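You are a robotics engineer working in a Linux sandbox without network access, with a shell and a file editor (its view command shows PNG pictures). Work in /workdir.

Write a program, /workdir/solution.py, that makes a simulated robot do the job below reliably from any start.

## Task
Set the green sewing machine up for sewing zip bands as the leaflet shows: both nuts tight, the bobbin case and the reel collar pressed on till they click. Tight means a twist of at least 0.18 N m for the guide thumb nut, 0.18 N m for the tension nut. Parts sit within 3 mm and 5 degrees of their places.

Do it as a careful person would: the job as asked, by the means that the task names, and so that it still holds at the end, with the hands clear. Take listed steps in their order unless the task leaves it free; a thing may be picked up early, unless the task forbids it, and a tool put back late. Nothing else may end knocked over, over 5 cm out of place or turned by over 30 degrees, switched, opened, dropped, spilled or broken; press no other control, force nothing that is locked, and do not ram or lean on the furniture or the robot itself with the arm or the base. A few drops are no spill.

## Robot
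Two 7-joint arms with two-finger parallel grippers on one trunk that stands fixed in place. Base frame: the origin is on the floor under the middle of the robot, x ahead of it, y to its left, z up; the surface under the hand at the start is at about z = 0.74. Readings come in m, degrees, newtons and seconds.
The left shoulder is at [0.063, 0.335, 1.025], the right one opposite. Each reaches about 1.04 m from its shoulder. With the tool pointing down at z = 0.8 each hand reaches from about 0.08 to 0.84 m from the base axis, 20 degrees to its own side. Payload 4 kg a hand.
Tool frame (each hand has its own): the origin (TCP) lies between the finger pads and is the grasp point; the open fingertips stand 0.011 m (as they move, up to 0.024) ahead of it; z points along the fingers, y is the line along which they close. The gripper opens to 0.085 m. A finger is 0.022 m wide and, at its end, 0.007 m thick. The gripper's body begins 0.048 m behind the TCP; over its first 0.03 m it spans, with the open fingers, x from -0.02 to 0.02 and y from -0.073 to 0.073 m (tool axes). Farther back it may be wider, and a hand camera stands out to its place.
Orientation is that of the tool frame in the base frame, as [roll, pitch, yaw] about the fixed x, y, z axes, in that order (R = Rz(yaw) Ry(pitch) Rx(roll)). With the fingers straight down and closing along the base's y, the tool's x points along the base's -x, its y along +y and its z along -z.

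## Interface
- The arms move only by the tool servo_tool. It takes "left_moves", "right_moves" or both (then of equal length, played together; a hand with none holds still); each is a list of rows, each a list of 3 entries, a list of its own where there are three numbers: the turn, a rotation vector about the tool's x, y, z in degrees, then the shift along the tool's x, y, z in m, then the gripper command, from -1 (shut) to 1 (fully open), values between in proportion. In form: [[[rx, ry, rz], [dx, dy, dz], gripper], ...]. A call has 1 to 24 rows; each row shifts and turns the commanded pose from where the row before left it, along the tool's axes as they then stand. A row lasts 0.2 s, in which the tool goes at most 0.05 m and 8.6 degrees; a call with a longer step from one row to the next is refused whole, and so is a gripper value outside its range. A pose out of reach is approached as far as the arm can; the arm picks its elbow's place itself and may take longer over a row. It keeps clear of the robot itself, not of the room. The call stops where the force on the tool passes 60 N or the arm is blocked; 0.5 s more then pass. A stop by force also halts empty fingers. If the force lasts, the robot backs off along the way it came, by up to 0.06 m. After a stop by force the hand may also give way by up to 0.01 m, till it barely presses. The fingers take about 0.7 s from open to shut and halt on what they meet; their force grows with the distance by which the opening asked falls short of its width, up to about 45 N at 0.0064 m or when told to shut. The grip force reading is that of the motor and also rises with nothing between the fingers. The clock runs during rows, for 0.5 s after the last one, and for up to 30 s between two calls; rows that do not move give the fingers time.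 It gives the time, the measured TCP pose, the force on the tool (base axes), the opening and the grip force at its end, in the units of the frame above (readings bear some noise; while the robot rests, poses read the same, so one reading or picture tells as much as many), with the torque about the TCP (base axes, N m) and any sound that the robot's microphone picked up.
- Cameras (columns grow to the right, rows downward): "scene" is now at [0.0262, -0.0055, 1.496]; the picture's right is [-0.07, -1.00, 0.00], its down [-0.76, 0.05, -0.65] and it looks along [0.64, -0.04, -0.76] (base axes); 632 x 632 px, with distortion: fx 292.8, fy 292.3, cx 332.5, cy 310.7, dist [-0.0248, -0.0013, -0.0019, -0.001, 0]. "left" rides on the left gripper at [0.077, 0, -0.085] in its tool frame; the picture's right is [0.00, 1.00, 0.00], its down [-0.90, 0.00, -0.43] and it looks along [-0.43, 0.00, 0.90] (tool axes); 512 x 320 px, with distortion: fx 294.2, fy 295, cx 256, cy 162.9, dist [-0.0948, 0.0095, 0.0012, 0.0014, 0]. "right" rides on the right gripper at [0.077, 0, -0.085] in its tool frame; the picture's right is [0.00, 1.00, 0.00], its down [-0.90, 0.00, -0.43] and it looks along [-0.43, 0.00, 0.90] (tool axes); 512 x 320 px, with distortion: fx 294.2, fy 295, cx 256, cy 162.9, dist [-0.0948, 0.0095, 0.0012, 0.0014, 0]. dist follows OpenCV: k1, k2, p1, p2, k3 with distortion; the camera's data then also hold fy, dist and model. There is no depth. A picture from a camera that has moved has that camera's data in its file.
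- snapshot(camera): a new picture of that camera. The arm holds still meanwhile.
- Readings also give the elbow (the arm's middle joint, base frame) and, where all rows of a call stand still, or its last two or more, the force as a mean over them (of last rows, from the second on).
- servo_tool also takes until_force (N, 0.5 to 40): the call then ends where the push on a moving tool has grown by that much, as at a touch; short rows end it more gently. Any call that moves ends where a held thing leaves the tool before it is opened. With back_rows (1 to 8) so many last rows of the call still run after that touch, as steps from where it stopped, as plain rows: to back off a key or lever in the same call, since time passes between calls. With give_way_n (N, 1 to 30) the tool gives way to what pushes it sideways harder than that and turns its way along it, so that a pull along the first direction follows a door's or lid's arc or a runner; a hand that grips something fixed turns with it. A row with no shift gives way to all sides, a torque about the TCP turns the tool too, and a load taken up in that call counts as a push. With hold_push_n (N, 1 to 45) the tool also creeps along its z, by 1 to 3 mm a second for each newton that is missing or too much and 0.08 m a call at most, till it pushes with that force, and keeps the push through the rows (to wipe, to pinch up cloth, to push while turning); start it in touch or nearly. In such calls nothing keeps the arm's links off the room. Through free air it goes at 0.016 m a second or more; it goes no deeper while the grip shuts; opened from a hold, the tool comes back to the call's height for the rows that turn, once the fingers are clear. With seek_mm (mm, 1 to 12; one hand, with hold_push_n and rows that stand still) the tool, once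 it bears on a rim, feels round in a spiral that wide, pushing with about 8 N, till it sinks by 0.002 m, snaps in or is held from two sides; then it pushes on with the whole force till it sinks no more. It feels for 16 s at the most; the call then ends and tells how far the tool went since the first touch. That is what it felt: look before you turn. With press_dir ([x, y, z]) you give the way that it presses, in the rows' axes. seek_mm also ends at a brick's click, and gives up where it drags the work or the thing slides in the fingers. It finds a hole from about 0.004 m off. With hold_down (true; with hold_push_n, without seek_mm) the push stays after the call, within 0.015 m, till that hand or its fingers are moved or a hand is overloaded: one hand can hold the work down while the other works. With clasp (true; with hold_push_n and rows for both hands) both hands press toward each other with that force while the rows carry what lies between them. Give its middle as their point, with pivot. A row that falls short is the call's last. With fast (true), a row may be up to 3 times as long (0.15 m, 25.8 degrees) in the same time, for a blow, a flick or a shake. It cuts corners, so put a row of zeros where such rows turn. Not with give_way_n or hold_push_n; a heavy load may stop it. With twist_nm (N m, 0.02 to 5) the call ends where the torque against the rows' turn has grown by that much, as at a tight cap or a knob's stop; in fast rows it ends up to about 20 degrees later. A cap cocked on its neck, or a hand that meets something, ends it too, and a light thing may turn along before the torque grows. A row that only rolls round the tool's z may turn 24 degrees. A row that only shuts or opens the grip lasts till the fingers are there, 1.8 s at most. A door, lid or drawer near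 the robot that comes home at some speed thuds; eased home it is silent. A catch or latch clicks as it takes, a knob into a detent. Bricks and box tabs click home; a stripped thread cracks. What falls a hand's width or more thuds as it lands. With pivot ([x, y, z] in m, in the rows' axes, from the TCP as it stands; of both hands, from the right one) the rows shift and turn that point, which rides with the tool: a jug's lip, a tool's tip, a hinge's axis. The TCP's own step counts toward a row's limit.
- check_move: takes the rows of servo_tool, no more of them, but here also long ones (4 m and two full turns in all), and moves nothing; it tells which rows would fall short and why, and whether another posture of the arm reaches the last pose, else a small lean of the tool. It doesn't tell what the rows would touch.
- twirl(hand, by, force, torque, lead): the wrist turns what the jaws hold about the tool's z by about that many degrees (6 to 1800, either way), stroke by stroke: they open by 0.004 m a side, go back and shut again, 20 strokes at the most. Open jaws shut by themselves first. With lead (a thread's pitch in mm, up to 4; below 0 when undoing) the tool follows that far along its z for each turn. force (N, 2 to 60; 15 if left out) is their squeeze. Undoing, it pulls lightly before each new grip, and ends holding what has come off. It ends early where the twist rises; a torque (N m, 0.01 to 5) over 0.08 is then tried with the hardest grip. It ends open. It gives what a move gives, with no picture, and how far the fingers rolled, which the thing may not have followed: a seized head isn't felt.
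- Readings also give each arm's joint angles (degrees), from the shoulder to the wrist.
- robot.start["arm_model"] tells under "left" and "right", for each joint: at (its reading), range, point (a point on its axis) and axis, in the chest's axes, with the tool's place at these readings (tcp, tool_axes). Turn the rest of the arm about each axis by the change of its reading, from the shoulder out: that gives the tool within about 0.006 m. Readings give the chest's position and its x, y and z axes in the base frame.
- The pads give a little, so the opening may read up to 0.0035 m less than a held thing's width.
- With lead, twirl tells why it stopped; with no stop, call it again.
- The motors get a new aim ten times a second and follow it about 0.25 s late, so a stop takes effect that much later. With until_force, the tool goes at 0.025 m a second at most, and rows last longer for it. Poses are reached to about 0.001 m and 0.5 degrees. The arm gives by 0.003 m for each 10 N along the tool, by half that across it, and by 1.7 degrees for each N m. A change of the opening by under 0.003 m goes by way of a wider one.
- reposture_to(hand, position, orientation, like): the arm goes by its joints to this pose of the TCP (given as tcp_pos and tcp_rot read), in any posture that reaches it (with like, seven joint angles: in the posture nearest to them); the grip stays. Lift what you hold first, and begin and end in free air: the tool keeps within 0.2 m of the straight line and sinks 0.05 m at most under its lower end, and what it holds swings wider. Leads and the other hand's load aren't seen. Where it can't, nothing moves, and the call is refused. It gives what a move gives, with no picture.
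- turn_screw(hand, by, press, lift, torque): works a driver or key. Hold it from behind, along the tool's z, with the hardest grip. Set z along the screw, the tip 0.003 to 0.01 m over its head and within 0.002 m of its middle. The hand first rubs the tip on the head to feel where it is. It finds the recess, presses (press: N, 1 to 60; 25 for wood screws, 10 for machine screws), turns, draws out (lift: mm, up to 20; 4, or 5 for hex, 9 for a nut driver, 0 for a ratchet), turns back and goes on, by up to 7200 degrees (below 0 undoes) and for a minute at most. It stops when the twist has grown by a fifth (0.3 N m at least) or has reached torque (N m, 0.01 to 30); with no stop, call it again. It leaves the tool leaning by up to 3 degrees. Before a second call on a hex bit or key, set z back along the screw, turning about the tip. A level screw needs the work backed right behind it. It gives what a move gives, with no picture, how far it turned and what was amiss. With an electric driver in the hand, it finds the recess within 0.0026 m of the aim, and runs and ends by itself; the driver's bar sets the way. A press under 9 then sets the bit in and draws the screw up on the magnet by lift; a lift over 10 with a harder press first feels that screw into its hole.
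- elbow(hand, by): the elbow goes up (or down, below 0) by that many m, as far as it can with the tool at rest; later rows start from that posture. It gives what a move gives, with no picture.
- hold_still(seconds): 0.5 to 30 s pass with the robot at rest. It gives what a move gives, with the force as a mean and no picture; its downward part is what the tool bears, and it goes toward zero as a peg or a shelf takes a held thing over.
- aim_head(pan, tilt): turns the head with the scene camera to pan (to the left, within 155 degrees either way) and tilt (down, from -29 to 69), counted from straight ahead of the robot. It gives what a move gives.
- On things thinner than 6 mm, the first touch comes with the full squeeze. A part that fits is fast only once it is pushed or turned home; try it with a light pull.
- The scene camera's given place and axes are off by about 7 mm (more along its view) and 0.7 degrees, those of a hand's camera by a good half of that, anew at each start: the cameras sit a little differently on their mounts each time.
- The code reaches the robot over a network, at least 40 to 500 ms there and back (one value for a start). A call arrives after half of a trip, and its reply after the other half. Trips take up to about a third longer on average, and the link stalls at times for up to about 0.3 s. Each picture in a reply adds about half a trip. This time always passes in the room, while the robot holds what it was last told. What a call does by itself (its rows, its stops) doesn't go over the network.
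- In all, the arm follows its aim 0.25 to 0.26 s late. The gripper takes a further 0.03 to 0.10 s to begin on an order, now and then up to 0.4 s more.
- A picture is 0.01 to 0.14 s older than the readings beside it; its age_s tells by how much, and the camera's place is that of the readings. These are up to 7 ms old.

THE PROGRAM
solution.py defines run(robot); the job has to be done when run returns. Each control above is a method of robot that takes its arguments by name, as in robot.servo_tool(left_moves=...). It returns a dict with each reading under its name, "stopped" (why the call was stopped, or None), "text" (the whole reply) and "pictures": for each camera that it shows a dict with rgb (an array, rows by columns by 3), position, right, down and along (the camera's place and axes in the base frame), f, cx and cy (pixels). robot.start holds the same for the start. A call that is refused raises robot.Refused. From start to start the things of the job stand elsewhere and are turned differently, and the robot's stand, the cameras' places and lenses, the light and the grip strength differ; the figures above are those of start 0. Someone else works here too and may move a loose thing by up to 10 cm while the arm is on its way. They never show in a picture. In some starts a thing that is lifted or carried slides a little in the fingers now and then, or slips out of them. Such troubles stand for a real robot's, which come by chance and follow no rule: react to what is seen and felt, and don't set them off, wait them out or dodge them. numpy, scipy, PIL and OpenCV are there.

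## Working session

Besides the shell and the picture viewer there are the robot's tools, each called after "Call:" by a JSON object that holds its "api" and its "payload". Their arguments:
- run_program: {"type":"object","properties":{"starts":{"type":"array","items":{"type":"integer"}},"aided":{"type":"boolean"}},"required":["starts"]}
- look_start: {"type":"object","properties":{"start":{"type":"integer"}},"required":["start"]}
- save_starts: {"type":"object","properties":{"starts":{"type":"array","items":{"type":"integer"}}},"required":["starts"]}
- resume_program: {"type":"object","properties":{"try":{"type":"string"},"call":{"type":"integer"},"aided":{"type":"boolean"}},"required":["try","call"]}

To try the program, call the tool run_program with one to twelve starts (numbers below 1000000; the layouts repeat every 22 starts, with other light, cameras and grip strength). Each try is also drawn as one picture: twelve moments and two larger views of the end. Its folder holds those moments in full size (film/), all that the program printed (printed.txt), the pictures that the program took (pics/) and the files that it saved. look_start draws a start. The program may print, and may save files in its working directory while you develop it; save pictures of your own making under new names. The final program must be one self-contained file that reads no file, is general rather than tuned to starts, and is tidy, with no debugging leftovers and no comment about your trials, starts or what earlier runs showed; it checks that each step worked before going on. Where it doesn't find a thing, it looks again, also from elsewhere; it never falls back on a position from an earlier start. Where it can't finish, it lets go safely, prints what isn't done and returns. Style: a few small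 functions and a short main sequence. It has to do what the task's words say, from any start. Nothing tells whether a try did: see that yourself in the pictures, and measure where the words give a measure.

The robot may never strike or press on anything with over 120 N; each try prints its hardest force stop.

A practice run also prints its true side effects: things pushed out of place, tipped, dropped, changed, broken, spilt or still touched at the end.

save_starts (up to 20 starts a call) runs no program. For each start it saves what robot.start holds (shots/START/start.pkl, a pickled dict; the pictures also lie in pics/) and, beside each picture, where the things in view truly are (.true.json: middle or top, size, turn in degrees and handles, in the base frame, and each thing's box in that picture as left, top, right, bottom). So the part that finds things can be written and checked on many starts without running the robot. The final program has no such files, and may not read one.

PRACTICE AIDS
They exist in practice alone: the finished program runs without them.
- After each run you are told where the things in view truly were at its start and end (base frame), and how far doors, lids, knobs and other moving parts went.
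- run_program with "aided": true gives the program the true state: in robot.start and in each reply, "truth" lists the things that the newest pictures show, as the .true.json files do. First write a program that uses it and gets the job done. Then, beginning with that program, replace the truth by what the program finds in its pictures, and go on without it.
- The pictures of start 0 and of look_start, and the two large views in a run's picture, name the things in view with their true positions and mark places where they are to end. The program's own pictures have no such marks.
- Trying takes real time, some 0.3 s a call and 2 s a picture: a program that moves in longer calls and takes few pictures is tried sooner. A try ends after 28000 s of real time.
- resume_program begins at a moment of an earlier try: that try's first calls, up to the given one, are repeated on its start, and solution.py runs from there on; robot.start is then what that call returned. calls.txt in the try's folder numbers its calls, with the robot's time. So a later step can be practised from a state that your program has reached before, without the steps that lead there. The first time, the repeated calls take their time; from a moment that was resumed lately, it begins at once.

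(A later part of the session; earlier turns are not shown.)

```bash
cd /workdir && cat src/a_geometry.py src/b_camera.py src/c_parts.py
```

```text
"""Sets the green sewing machine up for zip bands, in the order of its leaflet.

Lengths are in mm, angles in degrees, poses are 4 x 4 matrices in the base frame.
"""
import functools
import itertools
from dataclasses import dataclass, field, replace

import cv2
import numpy as np
from scipy.optimize import linear_sum_assignment
from scipy.sparse.csgraph import dijkstra
from scipy.spatial.transform import Rotation

TABLE = 740.0
UP = np.array([0.0, 0.0, 1.0])


class Trouble(Exception):
    """A step did not work."""


class Lost(Trouble):
    """The part is not in the fingers."""


class Missing(Trouble):
    """The part cannot be found."""


# ---------------------------------------------------------------- geometry

def turn(vector):
    return Rotation.from_rotvec(np.radians(vector)).as_matrix()


def turn_vector(matrix):
    return np.degrees(Rotation.from_matrix(matrix).as_rotvec())


def pose(position=(0, 0, 0), rotation=(0, 0, 0)):
    """A pose from a position and a rotation vector or matrix."""
    result = np.eye(4)
    result[:3, :3] = rotation if np.ndim(rotation) == 2 else turn(rotation)
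    result[:3, 3] = position
    return result


def apply(frame, points):
    return np.asarray(points) @ frame[:3, :3].T + frame[:3, 3]


def raised(frame, height):
    return pose(UP * height) @ frame


def inverse(frame):
    return np.linalg.inv(frame)


def length(vectors):
    return np.linalg.norm(vectors, axis=-1)


def tilt(frame):
    return np.degrees(np.arccos(np.clip(frame[2, 2], -1, 1)))


def heading(frame):
    return np.degrees(np.arctan2(frame[1, 0], frame[0, 0]))


def ring(radius, z, centre=(0, 0), count=32):
    angle = np.arange(count) * 2 * np.pi / count
    return np.c_[centre[0] + radius * np.cos(angle), centre[1] + radius * np.sin(angle), np.full(count, z)]


def circle(radius, z, centre=(0, 0)):
    """Rows of points and directions along a level circle."""
    out = ring(1, 0, count=int(10 + 1.2 * radius))
    return np.c_[radius * out + [*centre, z], np.cross(UP, out)]


def corners(*ranges):
    return np.array(list(itertools.product(*ranges)), float)


@dataclass
class Solid:
    """A box or, with a radius, a cylinder, which may narrow upward by taper per mm or have a bore."""
    frame: np.ndarray
    half: np.ndarray
    radius: float = 0.0
    taper: float = 0.0
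    bore: float = -np.inf

    def moved(self, frame):
        return replace(self, frame=frame @ self.frame)

    def bounds(self):
        reach = np.abs(self.frame[:3, :3]) @ self.half + abs(self.taper) * self.half[2]
        return self.frame[:3, 3] - reach, self.frame[:3, 3] + reach

    def distance(self, points):
        local = (points - self.frame[:3, 3]) @ self.frame[:3, :3]
        x, y, z = np.moveaxis(np.abs(local) - self.half, -1, 0)
        if self.radius:
            out = np.hypot(local[..., 0], local[..., 1])
            side = np.maximum(out - self.radius + self.taper * local[..., 2], self.bore - out)
        else:
            side = np.hypot(np.maximum(x, 0), np.maximum(y, 0)) + np.minimum(np.maximum(x, y), 0)
        return np.hypot(np.maximum(side, 0), np.maximum(z, 0)) + np.minimum(np.maximum(side, z), 0)

    def edges(self):
        """Rows of points and directions along its edges."""
        if self.radius:
            rows = [circle(self.radius - self.taper * z, z) for z in (-self.half[2], self.half[2])]
        else:
            rows = []
            for axis, half in zip(np.eye(3), self.half):
                count = round(half / 3)
                spans = [np.linspace(-half, half, 2 * count + 1)[1::2] if along else (-other, other)
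                         for along, other in zip(axis, self.half)]
                rows += [np.r_[point, axis] for point in corners(*spans)]
        rows = np.vstack(rows)
        return np.c_[apply(self.frame, rows[:, :3]), rows[:, 3:] @ self.frame[:3, :3].T]

    def hides(self, eye, points):
        back = inverse(self.frame)
        start = apply(back, points)
        way = apply(back, eye) - start + 1e-9
        half = self.half - 0.5
        a, b = (-half - start) / way, (half - start) / way
        enter, leave = np.minimum(a, b).max(-1), np.maximum(a, b).min(-1)
        return (enter < leave) & (leave > 0) & (enter < 1)


def box(xs, ys, zs):
    ranges = np.array([xs, ys, zs], float)
    return Solid(pose(ranges.mean(1)), np.ptp(ranges, axis=1) / 2)


def rod(radius, zs, centre=(0, 0), **more):
    return Solid(pose([*centre, np.mean(zs)]), np.array([radius, radius, np.ptp(zs) / 2]), radius, **more)


# ---------------------------------------------------------------- the machine
# Its frame lies on the table under the middle of the bed: x to the right, y to the back.

BED = 35.7
BAY, PIN, STUD = (-128, 5), (-28, -60), (4, -60)
TOP_POST, CONE_POST, REEL_POST = (5.4, 14.6), (222, 20), (-222, -35)
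BOLTS = corners((-248, 248), (-82, 82))
BODY = [
    box((-260, 260), (-94, 94), (0, 10)),
    box((-180, 180), (-88, -29), (10, BED)), box((-180, 180), (39, 88), (10, BED)),
    box((-180, -162), (-88, 88), (10, BED)), box((-94, 180), (-88, 88), (10, BED)),
    box((-87, -35), (-13, 43), (110, 215)), box((-35, 100), (-8.5, 40), (150, 206)),
    box((85, 152), (-20, 52), (BED, 210)), box((150, 183), (-23, 53), (126, 204)),
]
CONTROLS = [rod(9, (215, 228), (-67, 20)), box((-62, -48), (-36, -13), (172, 190)),
            box((-75, -50), (-5, 30), (BED, 110)), box((108, 136), (-31, -20), (101, 129))]
POSTS = [rod(3, (BED, 47), PIN), rod(3, (BED, 56), STUD), rod(3, (211, 254), TOP_POST),
         rod(5, (16, 88), CONE_POST), rod(5, (14, 60), REEL_POST)] + [rod(6, (10, 14), bolt) for bolt in BOLTS]
SEATS = [rod(11, (206, 211), TOP_POST), rod(10, (10, 16), CONE_POST), rod(32, (10, 14), REEL_POST),
         rod(20.4, (10, 18.5), BAY)]


# ---------------------------------------------------------------- the hand

def fingertip(opening):
    """How far the fingertips stand ahead of the TCP."""
    return np.sqrt(57.5 ** 2 - (opening / 2 - 5.5) ** 2) - 33.2


def linkage(opening):
    """The outer joints (y, z) of a finger's linkage, from the palm outward."""
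    swing = np.arccos((opening / 2 - 5.5) / 57.5) - 0.99
    elbow = np.array([30.6 + 31.7 * np.cos(swing), -83.7 + 31.7 * np.sin(swing)])
    return elbow, np.array([opening / 2 + 25.7, fingertip(opening) - 51])


def hand_spheres(opening):
    """Rows (x, y, z, radius) that cover hand and wrist; the first FINGER_SPHERES are the pads."""
    face, tip = opening / 2, fingertip(opening)
    elbow, knuckle = linkage(opening)
    pads = [(x, face + y, tip - 2.5, 2.5) for x in (-8.5, 0, 8.5) for y in (2.5, 5)]
    pads += [(x, face + 6.5, tip - z, 6.5) for x in (-4.5, 4.5) for z in (11, 20, 29)]
    links = [(x, *(elbow + (knuckle - elbow) * t), 9) for x in (-7, 7) for t in (0, 0.33, 0.67, 1)]
    links += [(x, face + 15, tip - 40, 10) for x in (-8, 8)]
    links += [(x, 14 + face * t, -75 + (tip + 30) * t, 9) for x in (-10, 10) for t in (0.3, 0.7)]
    links += [(0, 40, -80, 16), (0, 12, -100, 30), (50, 30, -151, 20), (66, 25, -151, 17)]
    body = [(-42, 0, -94, 15), (-42, 0, -110, 15), (81, 0, -98, 22), (55, 0, -115, 18), (64, 0, -151, 18)]
    body += [(0, 0, -z, 39) for z in (115, 140, 165, 190, 215)] + [(0, 0, -z, 49) for z in (255, 282, 310)]
    mirror = np.array([1, -1, 1, 1])
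    return np.vstack([pads, pads * mirror, links, links * mirror, body])


FINGER_SPHERES = 24


def finger_outlines(opening):
    """Convex point sets that cover what the hand's camera sees of the fingers."""
    face, tip = opening / 2, fingertip(opening)
    elbow, knuckle = linkage(opening)
    pad = np.vstack([corners((-11, 11), (face, face + 8), (tip, tip - 38)),
                     corners((-11, 11), [face + 14], (tip - 6, tip - 38))])
    links = np.vstack([corners((-19, 19), (face + 1, face + 14), [tip - 37]), corners((-19, 19), [5], [-72]),
                       corners((-15, 15), [face + 16], [tip - 26]),
                       corners((-15, 15), [knuckle[0] + 8], [knuckle[1] + 7]),
                       corners((-15, 15), [elbow[0] + 9], [max(elbow[1], -75)])])
    return [piece * [1, side, 1] for piece in (pad, links) for side in (1, -1)]


# ---------------------------------------------------------------- pictures

@dataclass
class Camera:
    """What is learnt about a hand's camera: its pose on the tool and how it shows the table's wood."""
    mount: np.ndarray
    wood: np.ndarray = None


class Shot:
    """A picture of a hand's camera with the tool pose that it was taken from."""

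    def __init__(self, picture, camera, tool, opening):
        self.camera, self.tool = camera, tool
        self.rgb = picture["rgb"].astype(np.float32)
        self.focal = np.array([picture["f"], picture["fy"]])
        self.centre = np.array([picture["cx"], picture["cy"]])
        self.lens = np.array(picture["dist"], float)
        self.clear = np.zeros(self.rgb.shape[:2], np.uint8)
        self.clear[2:-2, 2:-2] = 1
        for piece in finger_outlines(opening):
            hull = cv2.convexHull(self.project(apply(tool, piece)).round().astype(np.int32))
            cv2.fillConvexPoly(self.clear, hull, 0)
        self.clear = cv2.erode(self.clear, np.ones((7, 7), np.uint8))

    @property
    def frame(self):
        return self.tool @ self.camera.mount

    @property
    def eye(self):
        return self.frame[:3, 3]

    def project(self, points):
        frame = self.frame
        local = (points - frame[:3, 3]) @ frame[:3, :3]
        flat = local[..., :2] / np.maximum(local[..., 2:], 1.0)
        r2 = np.minimum((flat ** 2).sum(-1, keepdims=True), 2.0)
        k1, k2, p1, p2 = self.lens[:4]
        skew = np.array([p2, p1])
        bent = flat * (1 + k1 * r2 + k2 * r2 ** 2 + 2 * (flat @ skew)[..., None]) + skew * r2
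        return bent * self.focal + self.centre

    def on_level(self, pixels, z):
        """Where the rays through these pixels come down to the height z."""
        bent = (np.reshape(pixels, (-1, 1, 2)) - self.centre) / self.focal
        flat = cv2.undistortPoints(bent, np.eye(3), self.lens)[:, 0]
        rays = np.c_[flat, np.ones(len(flat))] @ self.frame[:3, :3].T
        return self.eye + rays * ((z - self.eye[2]) / np.minimum(rays[:, 2], -0.05))[:, None]

    def colours(self):
        """Maps from 0 to 1 of how much each pixel shows each material."""
        redness, blueness, light = log_colour(cv2.GaussianBlur(self.rgb, (0, 0), 0.7))
        redness, blueness = redness - self.camera.wood[0], blueness - self.camera.wood[1]
        tint = -redness - 0.38 * blueness - 0.1
        wood = (abs(redness) < 0.08) & (abs(blueness) < 0.2) & (self.clear > 0)
        green = (tint > 0.1) & (abs(blueness - 0.31) < 0.08) & (self.clear > 0)
        light = light - np.median(np.r_[light[wood], light[green] - 0.15, np.median(light)])
        grey = ramp(redness, -0.08, -0.16) * ramp(tint, 0.11, 0.06) * ramp(blueness, 0.62, 0.52)
        ripple = cv2.GaussianBlur(np.maximum(cv2.GaussianBlur(light, (0, 0), 3) - light, 0), (0, 0), 1.5)
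        maps = dict(grey=grey, black=grey * ramp(light, 0.1, -0.4), metal=grey * ramp(light, -0.6, -0.25),
                    cream=grey * ramp(light, -0.4, -0.1) * ramp(blueness, 0.42, 0.34),
                    red=ramp(redness, 0.15, 0.3) * ramp(blueness, -0.05, 0.08),
                    blue=ramp(blueness, 0.48, 0.6) * ramp(redness, -0.3, -0.4),
                    brass=ramp(tint, -0.02, 0.06) * ramp(blueness, 0.0, -0.15),
                    wire=0.6 * ramp(redness, 0.05, -0.2) + 0.8 * ramp(ripple, 0, 0.25),
                    wood=ramp(abs(redness), 0.14, 0.08) * ramp(tint, 0.0, -0.04))
        return {name: (values * self.clear).astype(np.float32) for name, values in maps.items()}

    def grain(self):
        """The direction across the picture's edges as a vector of twice the angle, near 0 where there is no edge."""
        down, right = np.gradient(cv2.GaussianBlur(self.rgb, (0, 0), 0.6), axis=(0, 1))
        xx, yy, xy = (right * right).sum(-1), (down * down).sum(-1), (right * down).sum(-1)
        scale = self.clear / (cv2.dilate(xx + yy, np.ones((5, 5))) + 8)
        return cv2.GaussianBlur(np.dstack([(xx - yy) * scale, 2 * xy * scale]), (0, 0), 0.9)

    def sees(self, points, solids=()):
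        seen = read(self.clear, self.project(points), cv2.INTER_NEAREST) > 0
        for solid in solids:
            seen &= ~solid.hides(self.eye, points)
        return seen


def ramp(values, zero, one):
    return np.clip((values - zero) / (one - zero), 0, 1)


def log_colour(rgb):
    red, green, blue = np.moveaxis(np.log(rgb + 4), -1, 0)
    return red - green, blue - green, green


def learn_wood(shots):
    """Sets the colour of the table's wood for the camera of these shots; other colours count from it."""
    redness, blueness, _ = log_colour(np.vstack([shot.rgb[shot.clear > 0][::7] for shot in shots]))
    brown = (redness > 0.15) & (redness < 0.7) & (blueness < -0.2)
    shots[0].camera.wood = np.median(redness[brown]), np.median(blueness[brown])


def read(image, pixels, interpolation=cv2.INTER_LINEAR):
    """The image's values at an array of pixels of any shape; 0 outside."""
    flat = np.clip(pixels, -9, 9999).astype(np.float32).reshape(len(pixels), -1, 2)
    values = cv2.remap(image, flat, None, interpolation)
    return values.reshape(pixels.shape[:-1] + image.shape[2:])


def edge_offsets(strength, steps, reach):
    """Picks a peak in each row of edge strengths, favouring near ones; gives its offset and strength."""
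    inner = strength[:, 1:-1]
    peaks = inner * ((inner >= strength[:, 2:]) & (inner > strength[:, :-2]))
    best = np.argmax(peaks * np.exp(-(steps[1:-1] / reach) ** 2), axis=1) + 1
    a, b, c = (strength[np.arange(len(best)), best + i] for i in (-1, 0, 1))
    fine = np.clip(0.5 * (a - c) / np.minimum(a - 2 * b + c, -1e-6), -1, 1)
    return steps[best] + fine * (steps[1] - steps[0]), b * (peaks.max(1) > 0)


def slopes(image, pixels, normals, reach):
    """The image's change per pixel along the normals, out to reach on both sides."""
    steps = np.arange(-reach - 1, reach + 1.01, 0.5)
    line = pixels[:, None] + normals[:, None] * steps[:, None]
    sideways = (normals[:, ::-1] * [1, -1])[:, None]
    profile = sum(read(image, line + k * sideways, cv2.INTER_CUBIC) for k in (-1, 0, 1)) / 3
    return profile[:, 2:] - profile[:, :-2], steps[1:-1]


def robust_step(jacobian, offsets, weights, spread, prior, slack):
    """The change of the unknowns that best explains the offsets, and draws them by prior within slack."""
    step = np.zeros(len(prior))
    for _ in range(6):
        w = weights / (1 + ((offsets - jacobian @ step) / spread) ** 2)
        step = np.linalg.solve(jacobian.T @ (jacobian * w[:, None]) + np.diag(slack ** -2.0),
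                               jacobian.T @ (w * offsets) + prior / slack ** 2)
    return step


def pixel_shifts(shot, points, normals, frame):
< truncated lines 354-600 >
...ius * share, height - 2, count=8) for share in (0.55, 0.8)])
    more = {"looks": [(material, face)], "spot": (material, (0, 0, height - 2), radius), **more}
    return kind(name, seat, [hold], solids, [(r, z, (0, 0)) for r, z in holes], **more)


def make_parts():
    """The parts in the leaflet's order."""
    def disc(height):
        return round_part("tension disc", Seat(TOP_POST, height, 254 - height), Hold(32, 0.7, steepest=18), "metal",
                          [rod(12.4, (0.5, 3.8), taper=-1.7), rod(15.9, (3.8, 4.4))], [(3.4, 6.8)], reversible=True)

    return [
        round_part("bobbin case", Seat(BAY, 18.5, 20, clicks=True), Hold(33.5, 4.5, steepest=18), "black",
                   [rod(17, (1.2, 8.6), bore=13.8), rod(13.8, (1.2, 3.2)), rod(2.6, (3.2, 11.3))],
                   [(13.8, 9.3), (1, 12.9)]),
        round_part("large bobbin", Seat(BAY, 21, 17, play=1.4, slack=4.5), Hold(25.6, 5.2, steepest=18), "metal",
                   [rod(12.9, (0.5, 11))], [(3, 11.2)], reversible=True),
        Part("bay cover plate", Seat(BAY, 33, 8, slack=1.3),
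             [Hold(35.4, 4.8, -12, yaw) for yaw in (0, 180)] + [Hold(13.4, 4.8, -12, yaw) for yaw in (90, 270)],
             [box((-32.8, 32.8), (-32.8, 32.8), (1, 2.8)), box((-18.7, -5.3), (-17.6, 17.6), (2.8, 14.3))], [],
             [("grey", corners((-28, 8, 28), (-28, 0, 28), [3])), ("black", corners((-15, -9), (-13, 0, 13), [14]))],
             ("grey", (0, 0, 3), 36), round=False),
        Part("zip guide", Seat((-34, -60), BED, 21),
             [Hold(37.2, 6.5, -33, yaw) for yaw in (90, 270)] + [Hold(43.6, 1.5, -15.5, yaw, False) for yaw in (0, 180)],
             [box((-51.6, -48.8), (-21.8, 21.8), (0, 13.7)), box((-17, -14.4), (-21.8, 21.8), (0, 13.7)),
              box((-48.8, -17), (-21.8, 21.8), (0, 2.5)), box((-14.4, 52.2), (-11, 11), (0, 5))],
             [(3.7, 5, (6.1, 0)), (3.7, 5, (38.1, 0))],
             [("brass", corners((-47, -33, -19), (-17, 0, 17), [5])), ("brass", corners((-4, 14, 30, 47), (-7, 7), [4]))],
             ("brass", (-33, 0, 5), 23), round=False),
        round_part("guide thumb nut", Seat(STUD, 40.7, 16, thread=6.3), Hold(25.6, 5.5), "black",
                   [rod(8, (0, 4.8)), rod(12.8, (4.8, 14.6))], [(3.5, 16), (11.7, 16), (3.5, 0)]),
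        disc(211), disc(218),
        round_part("tension spring", Seat(TOP_POST, 225, 29), Hold(13.2, 6), "wire",
                   [rod(6.6, (0.3, 17.2))], [(4.4, 17)], Spring, reversible=True, spot=("wire", (0, 0, 11), 7),
                   looks=[("wire", np.vstack([ring(3, z, count=5) for z in (8, 15)]))]),
        round_part("tension nut", Seat(TOP_POST, 243, 11, thread=6), Hold(27.6, 5.5), "red",
                   [rod(8, (0, 5)), rod(13.8, (5, 14.6))], [(3.3, 16), (12.7, 16), (3.3, 0)]),
        round_part("cone dish", Seat(CONE_POST, 16, 72), Hold(57, 2), "black",
                   [rod(28.7, (0.3, 10.8), bore=26.8), rod(26.8, (0.3, 4))], [(26.8, 11.7), (5.6, 4)]),
        round_part("small thread cone", Seat(CONE_POST, 20, 68), Hold(39.5, 65), "cream",
                   [rod(22.1, (4, 88), taper=0.093), rod(9.2, (88, 102)), rod(24.3, (0, 4))], [(6, 102)],
                   spot=("blue", (0, 0, 98), 10),
                   looks=[("cream", np.vstack([ring(14, z, count=6) for z in (50, 84)])), ("blue", ring(7.5, 101, count=6))]),
        round_part("zip reel", Seat(REEL_POST, 14, 46), Hold(55.7, 12), "cream",
                   [rod(28, (0, 30))], [(5.7, 30)], reversible=True),
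        round_part("reel collar", Seat(REEL_POST, 45, 15, clicks=True), Hold(27.4, 5.5), "blue",
                   [rod(13.9, (0.6, 12.7))], [(5.4, 13.3)], reversible=True),
    ]


# ---------------------------------------------------------------- finding parts

def outline(part, frame, shot, solids):
    """The part's edges that a shot would show at this pose: their points, their pixels and normals in the
    picture, and shares that keep edges that fall together from counting twice."""
    points, ways = part.edges(apply(inverse(frame), shot.eye))
    points, ahead = apply(frame, points), apply(frame, points + ways)
    pixels = shot.project(points)
    along = shot.project(ahead) - pixels
    seen = shot.sees(points, solids) & (length(along) > 0.1)
    seen &= seen.mean() > 0.4
    pixels, along = pixels[seen], along[seen]
    normals, apart = along[:, ::-1] * [-1, 1] / length(along)[:, None], pixels[:, None] - pixels
    overlap = ((apart * normals).sum(-1) / 1.8) ** 2 + (length(apart) / (4 * length(along) + 1)) ** 2
    return points[seen], pixels, normals, 1 / np.exp(-overlap).sum(0)


def sweep(part, frame, shots, solids, shifts):
    """Tries the pose at each of the shifts; gives how much of its outline shows at the best one, and that pose."""
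    middles, score = part.middle(frame) + np.vstack([[0, 0, 0], shifts]), np.zeros(len(shifts))
    for shot in shots:
        _, pixels, normals, shares = outline(part, frame, shot, solids)
        if len(pixels):
            centres, ranges = shot.project(middles), length(middles - shot.eye)
            moved = centres[1:, None] + (pixels - centres[0]) * (ranges[0] / ranges[1:, None, None])
            doubled = np.c_[normals[:, 0] ** 2 - normals[:, 1] ** 2, 2 * normals.prod(1)] * shares[:, None]
            score += read(shot.grain, moved).reshape(len(shifts), -1) @ doubled.ravel() / np.sqrt(shares.sum())
    return score.max(), pose(shifts[score.argmax()]) @ frame


def fit_part(part, frame, shots, solids, slack, reaches=(3, 2, 2), axes=np.eye(3)):
    """Moves the pose onto the part's edges in the shots, within slack along and about the given axes.
    Gives the pose, the share of its edges that were found, and how much edge there was to find."""
    moved = np.zeros(6)
    for reach in reaches:
        handle, rows = pose(part.middle(frame), axes), []
        for shot in shots:
            points, pixels, normals, shares = outline(part, frame, shot, solids)
            if len(points):
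                change, steps = slopes(shot.rgb, pixels, normals, reach)
                offsets, strength = edge_offsets(length(change), steps, reach)
                ends = (pixels + normals * offsets[:, None])[:, None] + normals[:, None, ::-1] * [[1, -1], [-1, 1]]
                askew = length(np.diff(read(shot.rgb, ends), axis=1)[:, 0])
                rows.append(np.c_[pixel_shifts(shot, points, normals, handle), offsets, ramp(strength - askew, 1, 8), shares])
        if not rows:
            return frame, 0.0, 0.0
        jacobian, (offsets, weights, shares) = np.vstack(rows)[:, :6], np.vstack(rows)[:, 6:].T
        step = robust_step(jacobian, offsets, weights * shares, 0.3 * reach, -moved, np.array(slack, float))
        moved += step
        frame = handle @ pose(step[:3], step[3:]) @ inverse(handle) @ frame
    return frame, np.average(weights * np.exp(-((offsets - jacobian @ step) / 0.9) ** 2), weights=shares), shares.sum()


def colour_match(part, frames, shots, solids):
    """For a stack of poses, how well the shots show the part's materials there and none of them around it."""
    low, high = part.extent
    if part.round:
        around = ring(high[0] + 3 + 0.3 * high[2], 0.6 * high[2], count=16)
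    else:
        around = part.rims[:, :3] + 5 * np.sign(part.rims[:, :3]) * [1, 1, 0]
        around = around[np.min([solid.distance(around) for solid in part.solids], axis=0) > 4.5][::6]
    probes = [(material, points, 1 / len(part.looks)) for material, points in part.looks] + [(part.spot[0], around, -0.7)]
    middles = frames[:, :3, :3] @ part.spot[1] + frames[:, :3, 3]
    total, count = np.zeros(len(frames)), np.full(len(frames), 0.3)
    for shot in shots:
        seen = shot.sees(middles, solids)
        if seen.any():
            for material, points, weight in probes:
                world = points @ frames[seen, :3, :3].transpose(0, 2, 1) + frames[seen, None, :3, 3]
                total[seen] += weight * read(shot.colours[material], shot.project(world)).mean(1)
            count += seen
    return total / count


def blobs(shot, material, radius, height):
    """The pixels of the clearest blobs of a material that have about this radius at this height."""
    size = radius * shot.focal[0] / max(length(shot.on_level(shot.centre, height)[0] - shot.eye), 80)
    shrink = min(1.0, 5 / size)
    small = cv2.resize(shot.colours[material], None, fx=shrink, fy=shrink, interpolation=cv2.INTER_AREA)
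    blob = cv2.GaussianBlur(small, (0, 0), 0.55 * size * shrink) - cv2.GaussianBlur(small, (0, 0), 1.3 * size * shrink)
    rows, columns = np.nonzero((blob == cv2.dilate(blob, np.ones((5, 5)))) & (blob > 0.08))
    best = np.argsort(-blob[rows, columns])[:5 if radius > 10 else 14]
    return (np.c_[columns, rows][best] + 0.5) / shrink - 0.5


LIFTS = (0, 8, 16)      # the table, a parts block, a pedestal on it


def ground(points, machine):
    """The height of the table, or of the machine's board, bed, seats or top, under each point."""
    local, height = apply(inverse(machine), points), np.zeros(len(points))
    for solid in BODY + SEATS:
        top = solid.frame[2, 3] + solid.half[2]
        over = solid.distance(np.c_[local[:, :2], np.full(len(local), solid.frame[2, 3])]) < 0
        over &= top < np.maximum(local[:, 2] + 20, BED + 1)
        height[over] = np.maximum(height[over], top)
    return TABLE + height


def lies(part):
    """The ways in which the part may rest on the origin's level, as poses; the upright ones come first."""
    if not part.round:
        turns = [turn([0, 0, yaw]) for yaw in range(0, 360, 12)]
    else:
        turns = [np.eye(3)] + [turn([180, 0, 0])] * (not part.reversible)
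        turns += [turn(22 * axis) for axis in ring(1, 0, count=6) if part.extent[1][0] > 10]
        if part.extent[1][2] > 0.8 * part.extent[1][0]:
            turns += [turn([0, 0, yaw]) @ turn([90, 0, 0]) for yaw in np.arange(12) * (15 if part.reversible else 30)]
    return np.array([pose(-UP * part.lowest(pose(rotation=rotation)), rotation) for rotation in turns])


def guesses(part, shots, machine):
    """Poses of the part that would account for the blobs of its material: on the table, a block or the machine."""
    material, middle, radius = part.spot
    frames = []
    for shot in shots:
        pixels = blobs(shot, material, radius, TABLE + middle[2] + 8)
        aloft = blobs(shot, material, radius, TABLE + middle[2] + 210) if shot.eye[2] > TABLE + 280 else pixels[:0]
        for lie in lies(part):
            offset, points = apply(lie, middle), []
            if len(pixels):
                level = ground(shot.on_level(pixels, TABLE + offset[2] + 15), machine)
                points += [shot.on_level(pixels, np.maximum(level, TABLE + lift) + offset[2]) for lift in LIFTS]
            if len(aloft):
                level = ground(shot.on_level(aloft, TABLE + offset[2] + 210), machine)
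                points.append(shot.on_level(aloft, level + offset[2])[level > TABLE + 200])
            frames += [pose(point - offset) @ lie for point in itertools.chain(*points)]
    return np.reshape(frames, (-1, 4, 4))


@dataclass
class Sighting:
    pose: np.ndarray
    sure: float         # from 0 to about 0.9
    evidence: float     # tells apart the ways in which a part may lie at one place


def rate(part, frame, shots, solids, level):
    """Fits a pose to the shots, keeping it level or not, and judges the fit."""
    reaches = (7, 5, 4, 3, 2, 2) if not part.round else (3, 2, 2) if level else (4, 3, 3, 2, 2, 2)
    frame, support, amount = fit_part(part, frame, shots, solids, [5, 5, 4, *[1e-3 if level else 15] * 2, 15], reaches)
    colour = ramp(colour_match(part, frame[None], shots, solids)[0], -0.2, 0.35)
    support *= colour * ramp(TABLE - part.lowest(frame), 8, 2.5) * min(len(shots) / 2, 1)
    support *= (1 if level else 0.92) * (1 if frame[2, 2] > -0.5 else 0.96)
    return Sighting(frame, support, (support - 0.3) * amount)


def best_lie(part, frames, shots, machine):
    """The best sighting to be had from some guessed poses at one place."""
    middle, blinds = part.middle(frames[0]), [solid.moved(machine) for solid in BODY]
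    views = sorted((shot for shot in shots if shot.sees(middle[None], blinds)[0]), key=lambda s: length(s.eye - middle))[:4]
    steps, level, askew, lying = np.arange(-10.5, 11, 1.5), [], [], []
    for frame in frames if views else ():
        floor = ground(part.middle(frame)[None], machine)[0]
        lifts = np.maximum(floor, TABLE + np.array(LIFTS)) - part.lowest(frame)
        if abs(frame[2, 2]) > 0.999:
            level += [sweep(part, frame, views, blinds, corners(steps, steps, [lift])) for lift in set(lifts)]
        else:
            shifts = corners(steps, steps, lifts[0] + np.arange(-4, 17, 2))
            (askew if abs(frame[2, 2]) > 0.5 else lying).append(sweep(part, frame, views, blinds, shifts))
    level, askew, lying = ([frame for _, frame in sorted(swept, key=lambda found: -found[0])[:4]]
                           for swept in (level, askew, lying))
    rated = [rate(part, frame, views, blinds, True) for frame in level]
    rated += [rate(part, frame, views, blinds, False) for frame in askew[:3] + lying + level[:0 if part.round else 3]]
    best = max(rated, key=lambda sighting: sighting.evidence, default=Sighting(frames[0], 0, 0))
    if abs(best.pose[2, 2]) < 0.5 and best.sure > 0.15:
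        rated = [rate(part, best.pose @ pose(UP * slide), views, blinds, False) for slide in (-3.8, 0, 3.8)]
        best = max(rated + [best], key=lambda sighting: sighting.evidence)
    return best


def sightings(part, shots, machine, solids, places, tries):
    """The part's likeliest places that are clear of the solids, the best first.
    At each, so many ways of lying are tried."""
    frames = guesses(part, shots, machine)
    middles, ways = part.middle(frames), frames[:, :3, 2 if part.round else 0]
    spots = frames[:, :3, :3] @ part.spot[1] + frames[:, :3, 3]
    left = (abs(middles[:, 0] - 610) < 370) & (abs(middles[:, 1]) < 675)
    for solid in solids:
        left &= solid.distance(middles) > 2
    match = colour_match(part, frames, shots, [solid.moved(machine) for solid in BODY])
    match, found = match + 0.1 * (abs(frames[:, 2, 2]) > 0.999), []
    while len(found) < places and left.any():
        here = left & (length((spots - spots[np.argmax(np.where(left, match, -9))])[:, :2]) < part.spot[2] + 10)
        left &= ~here
        chosen = []
        while len(chosen) < tries and here.any():
            best = np.argmax(np.where(here, match, -9))
            alike = here & (length(ways - ways[best]) < 0.01)
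            chosen.append(np.median(frames[alike & (length((spots - spots[best])[:, :2]) < 17)], axis=0))
            here &= ~alike
        found.append(best_lie(part, chosen, shots, machine))
    found = [one for one in found if all(solid.distance(part.middle(one.pose)) > 0 for solid in solids)]
    return sorted(found, key=lambda sighting: -sighting.sure)
```

```bash
cd /workdir && sed -n 135,241p src/b_camera.py; sed -n 1,145p src/c_parts.py
```

```text
        step = np.linalg.solve(jacobian.T @ (jacobian * w[:, None]) + np.diag(slack ** -2.0),
                               jacobian.T @ (w * offsets) + prior / slack ** 2)
    return step


def pixel_shifts(shot, points, normals, frame):
    """How far the points' pixels go along the normals per mm and per degree that frame moves in itself."""
    local, base = apply(inverse(frame), points), shot.project(points)
    moves = list(np.eye(3)) + [np.cross(axis, local) * np.pi / 180 for axis in np.eye(3)]
    return np.stack([((shot.project(apply(frame, local + 0.01 * move)) - base) * normals).sum(1) / 0.01
                     for move in moves], axis=1)


# ---------------------------------------------------------------- finding the machine

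def greenness(shot):
    redness, blueness, _ = log_colour(shot.rgb)
    return ramp(redness - shot.camera.wood[0], -0.12, -0.34) * ramp(blueness - shot.camera.wood[1], 0.52, 0.42)


def rough_machine(shots):
    """The bed is the long patch that is green from every side."""
    grid = np.stack(np.meshgrid(np.arange(250, 1000, 4.0), np.arange(-560, 560, 4.0), [TABLE + BED]), -1)[:, :, 0]
    seen = np.array([shot.sees(grid) for shot in shots])
    green = np.array([read(greenness(shot), shot.project(grid)) > 0.5 for shot in shots]) & seen
    patch = ((green.sum(0) > 0.75 * seen.sum(0)) & (seen.sum(0) >= 3)).astype(np.float32)
    best = (0, None)
    for yaw in range(-135, -44, 3):
        axes = turn([0, 0, yaw])
        local = np.abs(np.stack(np.meshgrid(*[np.arange(-220, 221, 4.0)] * 2, [0]), -1)[:, :, 0] @ axes)
        outside = np.maximum(local[..., 0] - 180, local[..., 1] - 88)
        kernel = (outside < 0) / np.sum(outside < 0) - (abs(outside - 15) < 15) / np.sum(abs(outside - 15) < 15)
        match = cv2.filter2D(patch, -1, kernel, borderType=cv2.BORDER_CONSTANT)
        if match.max() > best[0]:
            best = (match.max(), pose([*grid.reshape(-1, 3)[match.argmax(), :2], TABLE], axes))
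    if best[0] < 0.4:
        raise Trouble("the sewing machine is not in sight")
    return best[1]


def machine_edges(eye):
    """Sharp edges of the machine as seen from eye, in its frame: points, directions, and +1 or -1 where
    it is known that the picture gets brighter or darker outward."""
    def loop(points, per_side, sign):
        ways = np.roll(points, -1, 0) - points
        share = (np.arange(per_side)[:, None, None] + 0.5) / per_side
        return np.c_[(points + share * ways).reshape(-1, 3), np.tile(ways, (per_side, 1)),
                     np.full(per_side * len(points), sign)]

    def square(centre, half, z):
        return np.c_[centre + half * np.array([[-1, -1], [1, -1], [1, 1], [-1, 1]]), np.full(4, z)]

    rows = [loop(square((0, 0), np.array([180, 88]), BED), 30, 0), loop(square(BAY, 33.75, BED), 12, 1),
            loop(ring(32.1, 14, REEL_POST), 1, 0)]
    rows += [loop(ring(5.9, 13.7, bolt, 8), 1, 0) for bolt in BOLTS]
    for centre, radius, zs in ((REEL_POST, 5, (25, 55)), (CONE_POST, 5, (30, 75)), (TOP_POST, 3, (222, 245))):
        aside = np.cross(UP, np.r_[centre, 0] - eye)
        for side in (-1, 1):
            rows += [[*(np.r_[centre, z] + aside * side * radius / length(aside)), *UP, 0] for z in np.linspace(*zs, 8)]
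    rows = np.vstack(rows)
    return rows[:, :3], rows[:, 3:6] / length(rows[:, 3:6])[:, None], rows[:, 6]


def fit_machine(shots, machine):
    """Fits the machine's pose and both cameras' mounts to the machine's edges in all the shots."""
    cameras = list({id(shot.camera): shot.camera for shot in shots}.values())
    slack = np.r_[50, 50, 1e-3, 1e-3, 1e-3, 10, np.tile([4, 4, 6, 0.5, 0.5, 0.5], len(cameras))]
    moved = np.zeros(len(slack))
    for reach in (16, 10, 6, 4, 3, 2, 2):
        solids, equations = [solid.moved(machine) for solid in BODY], []
        for shot in shots:
            eye = apply(inverse(machine), shot.eye)
            points, ways, signs = machine_edges(eye)
            if reach > 5:
                points, ways, signs = points[:120], ways[:120], signs[:120]
                points[np.cross(ways, eye - points)[:, 2] < 0, 2] = 10
            points, ahead = apply(machine, points), apply(machine, points + ways)
            seen = shot.sees(points, solids)
            if seen.sum() < 10:
                continue
            points, pixels, signs = points[seen], shot.project(points[seen]), signs[seen, None]
            along = shot.project(ahead[seen]) - pixels
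            normals = along[:, ::-1] * [-1, 1] / length(along)[:, None]
            if reach > 5:
                change, steps = slopes(greenness(shot), pixels, normals, reach)
                strength = np.maximum(-60 * change, 0)
            else:
                change, steps = slopes(shot.rgb, pixels, normals, reach)
                strength = np.where(signs == 0, length(change), np.maximum(signs * change.sum(-1) / 1.7, 0))
            offsets, strength = edge_offsets(strength, steps, reach)
            jacobian = np.zeros((len(points), len(slack)))
            jacobian[:, :6] = pixel_shifts(shot, points, normals, machine)
            column = 6 + 6 * [camera is shot.camera for camera in cameras].index(True)
            jacobian[:, column:column + 6] = -pixel_shifts(shot, points, normals, shot.frame)
            equations.append(np.c_[jacobian, offsets, np.clip(strength / 12 - 0.2, 0, 1)])
        equations = np.vstack(equations)
        jacobian, offsets, weights = equations[:, :-2], equations[:, -2], equations[:, -1]
        step = robust_step(jacobian, offsets, weights * 4, 0.2 * reach, -moved, slack)
        moved += step
        machine = machine @ pose(step[:3], step[3:6])
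        for camera, change in zip(cameras, step[6:].reshape(-1, 6)):
            camera.mount = camera.mount @ pose(change[:3], change[3:])
    misfit = np.median(abs(offsets[weights > 0.3]))
    if misfit > 0.8:
        raise Trouble("the sewing machine's edges do not fit")
    DEBUG.update(moved=moved, misfit=misfit, n=(weights > 0.3).sum())
    return machine


# ---------------------------------------------------------------- the parts
# A part's frame lies in the middle of its underside.

@dataclass
class Hold:
    """A way to grip a part."""
    width: float
    low: float                  # how high over its underside the pads end
    middle: float = 0.0         # the place on its x axis
    yaw: float = 0.0            # the tool's, in its frame
    true: bool = True           # whether the pads line it up well enough to fit it
    steepest: float = 32.0      # with more lean the pads would get too little of its side

    @property
    def leans(self):
        return tuple(lean for lean in (0, -6, 6, -12, 12, -18, 18, -25, 25, -32, 32) if abs(lean) <= self.steepest)

    def grasp(self, lean):
        """The tool's pose in the part's frame. Steep leans are for parts that lie on their side."""
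        inset, low = min(6, 0.35 * abs(lean)), self.low
        if abs(lean) > 40:
            inset, low = min(inset, (self.width / 2 - 1.5) / np.cos(np.radians(lean)) - 11), max(low - 7, 2)
        axes = downward([self.yaw], [lean])[0]
        height = low + (11 - inset) * abs(np.sin(np.radians(lean)))
        return pose([self.middle, 0, height] - axes @ [-np.sign(lean) * inset, 0, fingertip(self.width)], axes)


@dataclass
class Seat:
    """Where a part belongs, in the machine's frame."""
    centre: tuple
    height: float
    rise: float                 # how far above it the part first meets the machine
    clicks: bool = False
    thread: float = 0.0         # how much higher a nut rests before it is screwed down
    play: float = 0.0           # how far it slides on by itself after the pads have come to rest
    slack: float = 3.5          # any higher than this, and it may have caught on a rim

    @property
    def approach(self):
        return max(self.rise + 14, 30)


@dataclass(eq=False)
class Part:
    name: str
    seat: Seat
    holds: list
    solids: list
    holes: list                 # rims that show besides the solids' edges: (radius, z, centre)
    looks: list                 # (material, points of it)
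    spot: tuple                 # the blob to search for: (material, middle, radius)
    round: bool = True
    reversible: bool = False    # the same upside down
    pose: np.ndarray = None     # where it was last seen
    leads: list = field(default_factory=list)       # other poses worth a look
    failed: list = field(default_factory=list)      # tool poses from which it could not be gripped
    shifts: int = 0             # how often it has been set down elsewhere
    done: bool = False

    def at(self, frame):
        return [solid.moved(frame) for solid in self.solids]

    def middle(self, frames):
        return frames[..., :3, :3] @ np.mean(self.extent, axis=0) + frames[..., :3, 3]

    def lowest(self, frame):
        return min(apply(frame, self.rims[:, :3])[:, 2].min(), frame[2, 3])

    def rims(self):
        """Points and directions along all its sharp edges."""
        rows = np.vstack([solid.edges() for solid in self.solids])
        across = np.cross(rows[:, 3:], [0.3, 0.5, 0.8])
        across /= length(across)[:, None]
        probes = [rows[:, :3] + a * across + b * np.cross(rows[:, 3:], across) for a, b, _ in ring(0.25, 0, count=16)]
        buried = np.mean(np.min([solid.distance(np.array(probes)) for solid in self.solids], axis=0) < 0, axis=0)
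        sharp = (abs(buried - 0.5) > 0.13) & (buried < 0.9)
        return np.vstack([rows[sharp]] + [circle(radius, z, centre) for radius, z, centre in self.holes])

    def edges(self, eye):
        """Those of its edges and outlines that show from eye, all in its own frame."""
        rows = [self.rims]
        for solid in self.solids:
            if solid.radius and solid.half[2] > 3:
                across = min(solid.radius / max(length(eye[:2]), 1e-6), 1.0)
                for angle in np.arctan2(eye[1], eye[0]) + np.arccos(across) * np.array([-1, 1]):
                    out = np.array([np.cos(angle), np.sin(angle), 0])
                    way = UP - solid.taper * out
                    heights = np.linspace(-0.7, 0.7, int(2 + solid.half[2] / 4))[:, None] * solid.half[2]
                    line = solid.frame[:3, 3] + solid.radius * out + heights * way
                    rows.append(np.c_[line, np.tile(way, (len(line), 1))])
        rows = np.vstack(rows)
        sight = eye - rows[:, :3]
        probes = rows[:, :3] + np.array([0.8, 2, 4, 7, 11, 17, 26, 40])[:, None, None] * sight / length(sight)[:, None]
        free = np.min([solid.distance(probes).min(0) for solid in self.solids], axis=0) > -0.2
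        return rows[free, :3], rows[free, 3:]

    def extent(self):
        return np.minimum(self.rims[:, :3].min(0), 0), self.rims[:, :3].max(0)

    @property
    def size(self):
        return np.ptp(self.extent, axis=0).max()

    @property
    def radius(self):
        return self.extent[1][1]

    @property
    def flip(self):
        return pose(UP * self.extent[1][2], [180, 0, 0])

    def twins(self, frame):
        """All the poses that stand for the same state as this one."""
        if not self.round:
            return frame[None]
        level = np.degrees(np.arctan2(frame[2, 1], frame[2, 0]))
        frames = frame @ stack(0, turn(np.outer(level + np.arange(0, 360, 10), UP)))
        return np.vstack([frames, frames @ self.flip]) if self.reversible else frames

    def spheres(self):
        return np.c_[self.rims[::3, :3], np.zeros(len(self.rims[::3]))]


class Spring(Part):
    """A part that shows as coils of wire."""
    COILS, MIDDLE, WIRE = np.linspace(1.4, 16.6, 5), 5.4, 1.0

    def edges(self, eye):
        rows = np.vstack([circle(self.MIDDLE, z) for z in self.COILS])
        across = np.cross(rows[:, 3:], eye - rows[:, :3])
        points = np.vstack([rows[:, :3] + across * side * self.WIRE / length(across)[:, None] for side in (1, -1)])
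        x, y, z = (points + np.arange(1, 20)[:, None, None] * (eye - points) / length(eye - points)[:, None]).T
        gaps = np.hypot(np.hypot(x, y) - self.MIDDLE, abs(z[..., None] - self.COILS).min(-1))
        free = gaps.min(1) > self.WIRE - 0.15
        return points[free], np.tile(rows[:, 3:], (2, 1))[free]


def round_part(name, seat, hold, material, solids, holes, kind=Part, **more):
    radius, height = max(s.radius for s in solids), holes[0][1]
```

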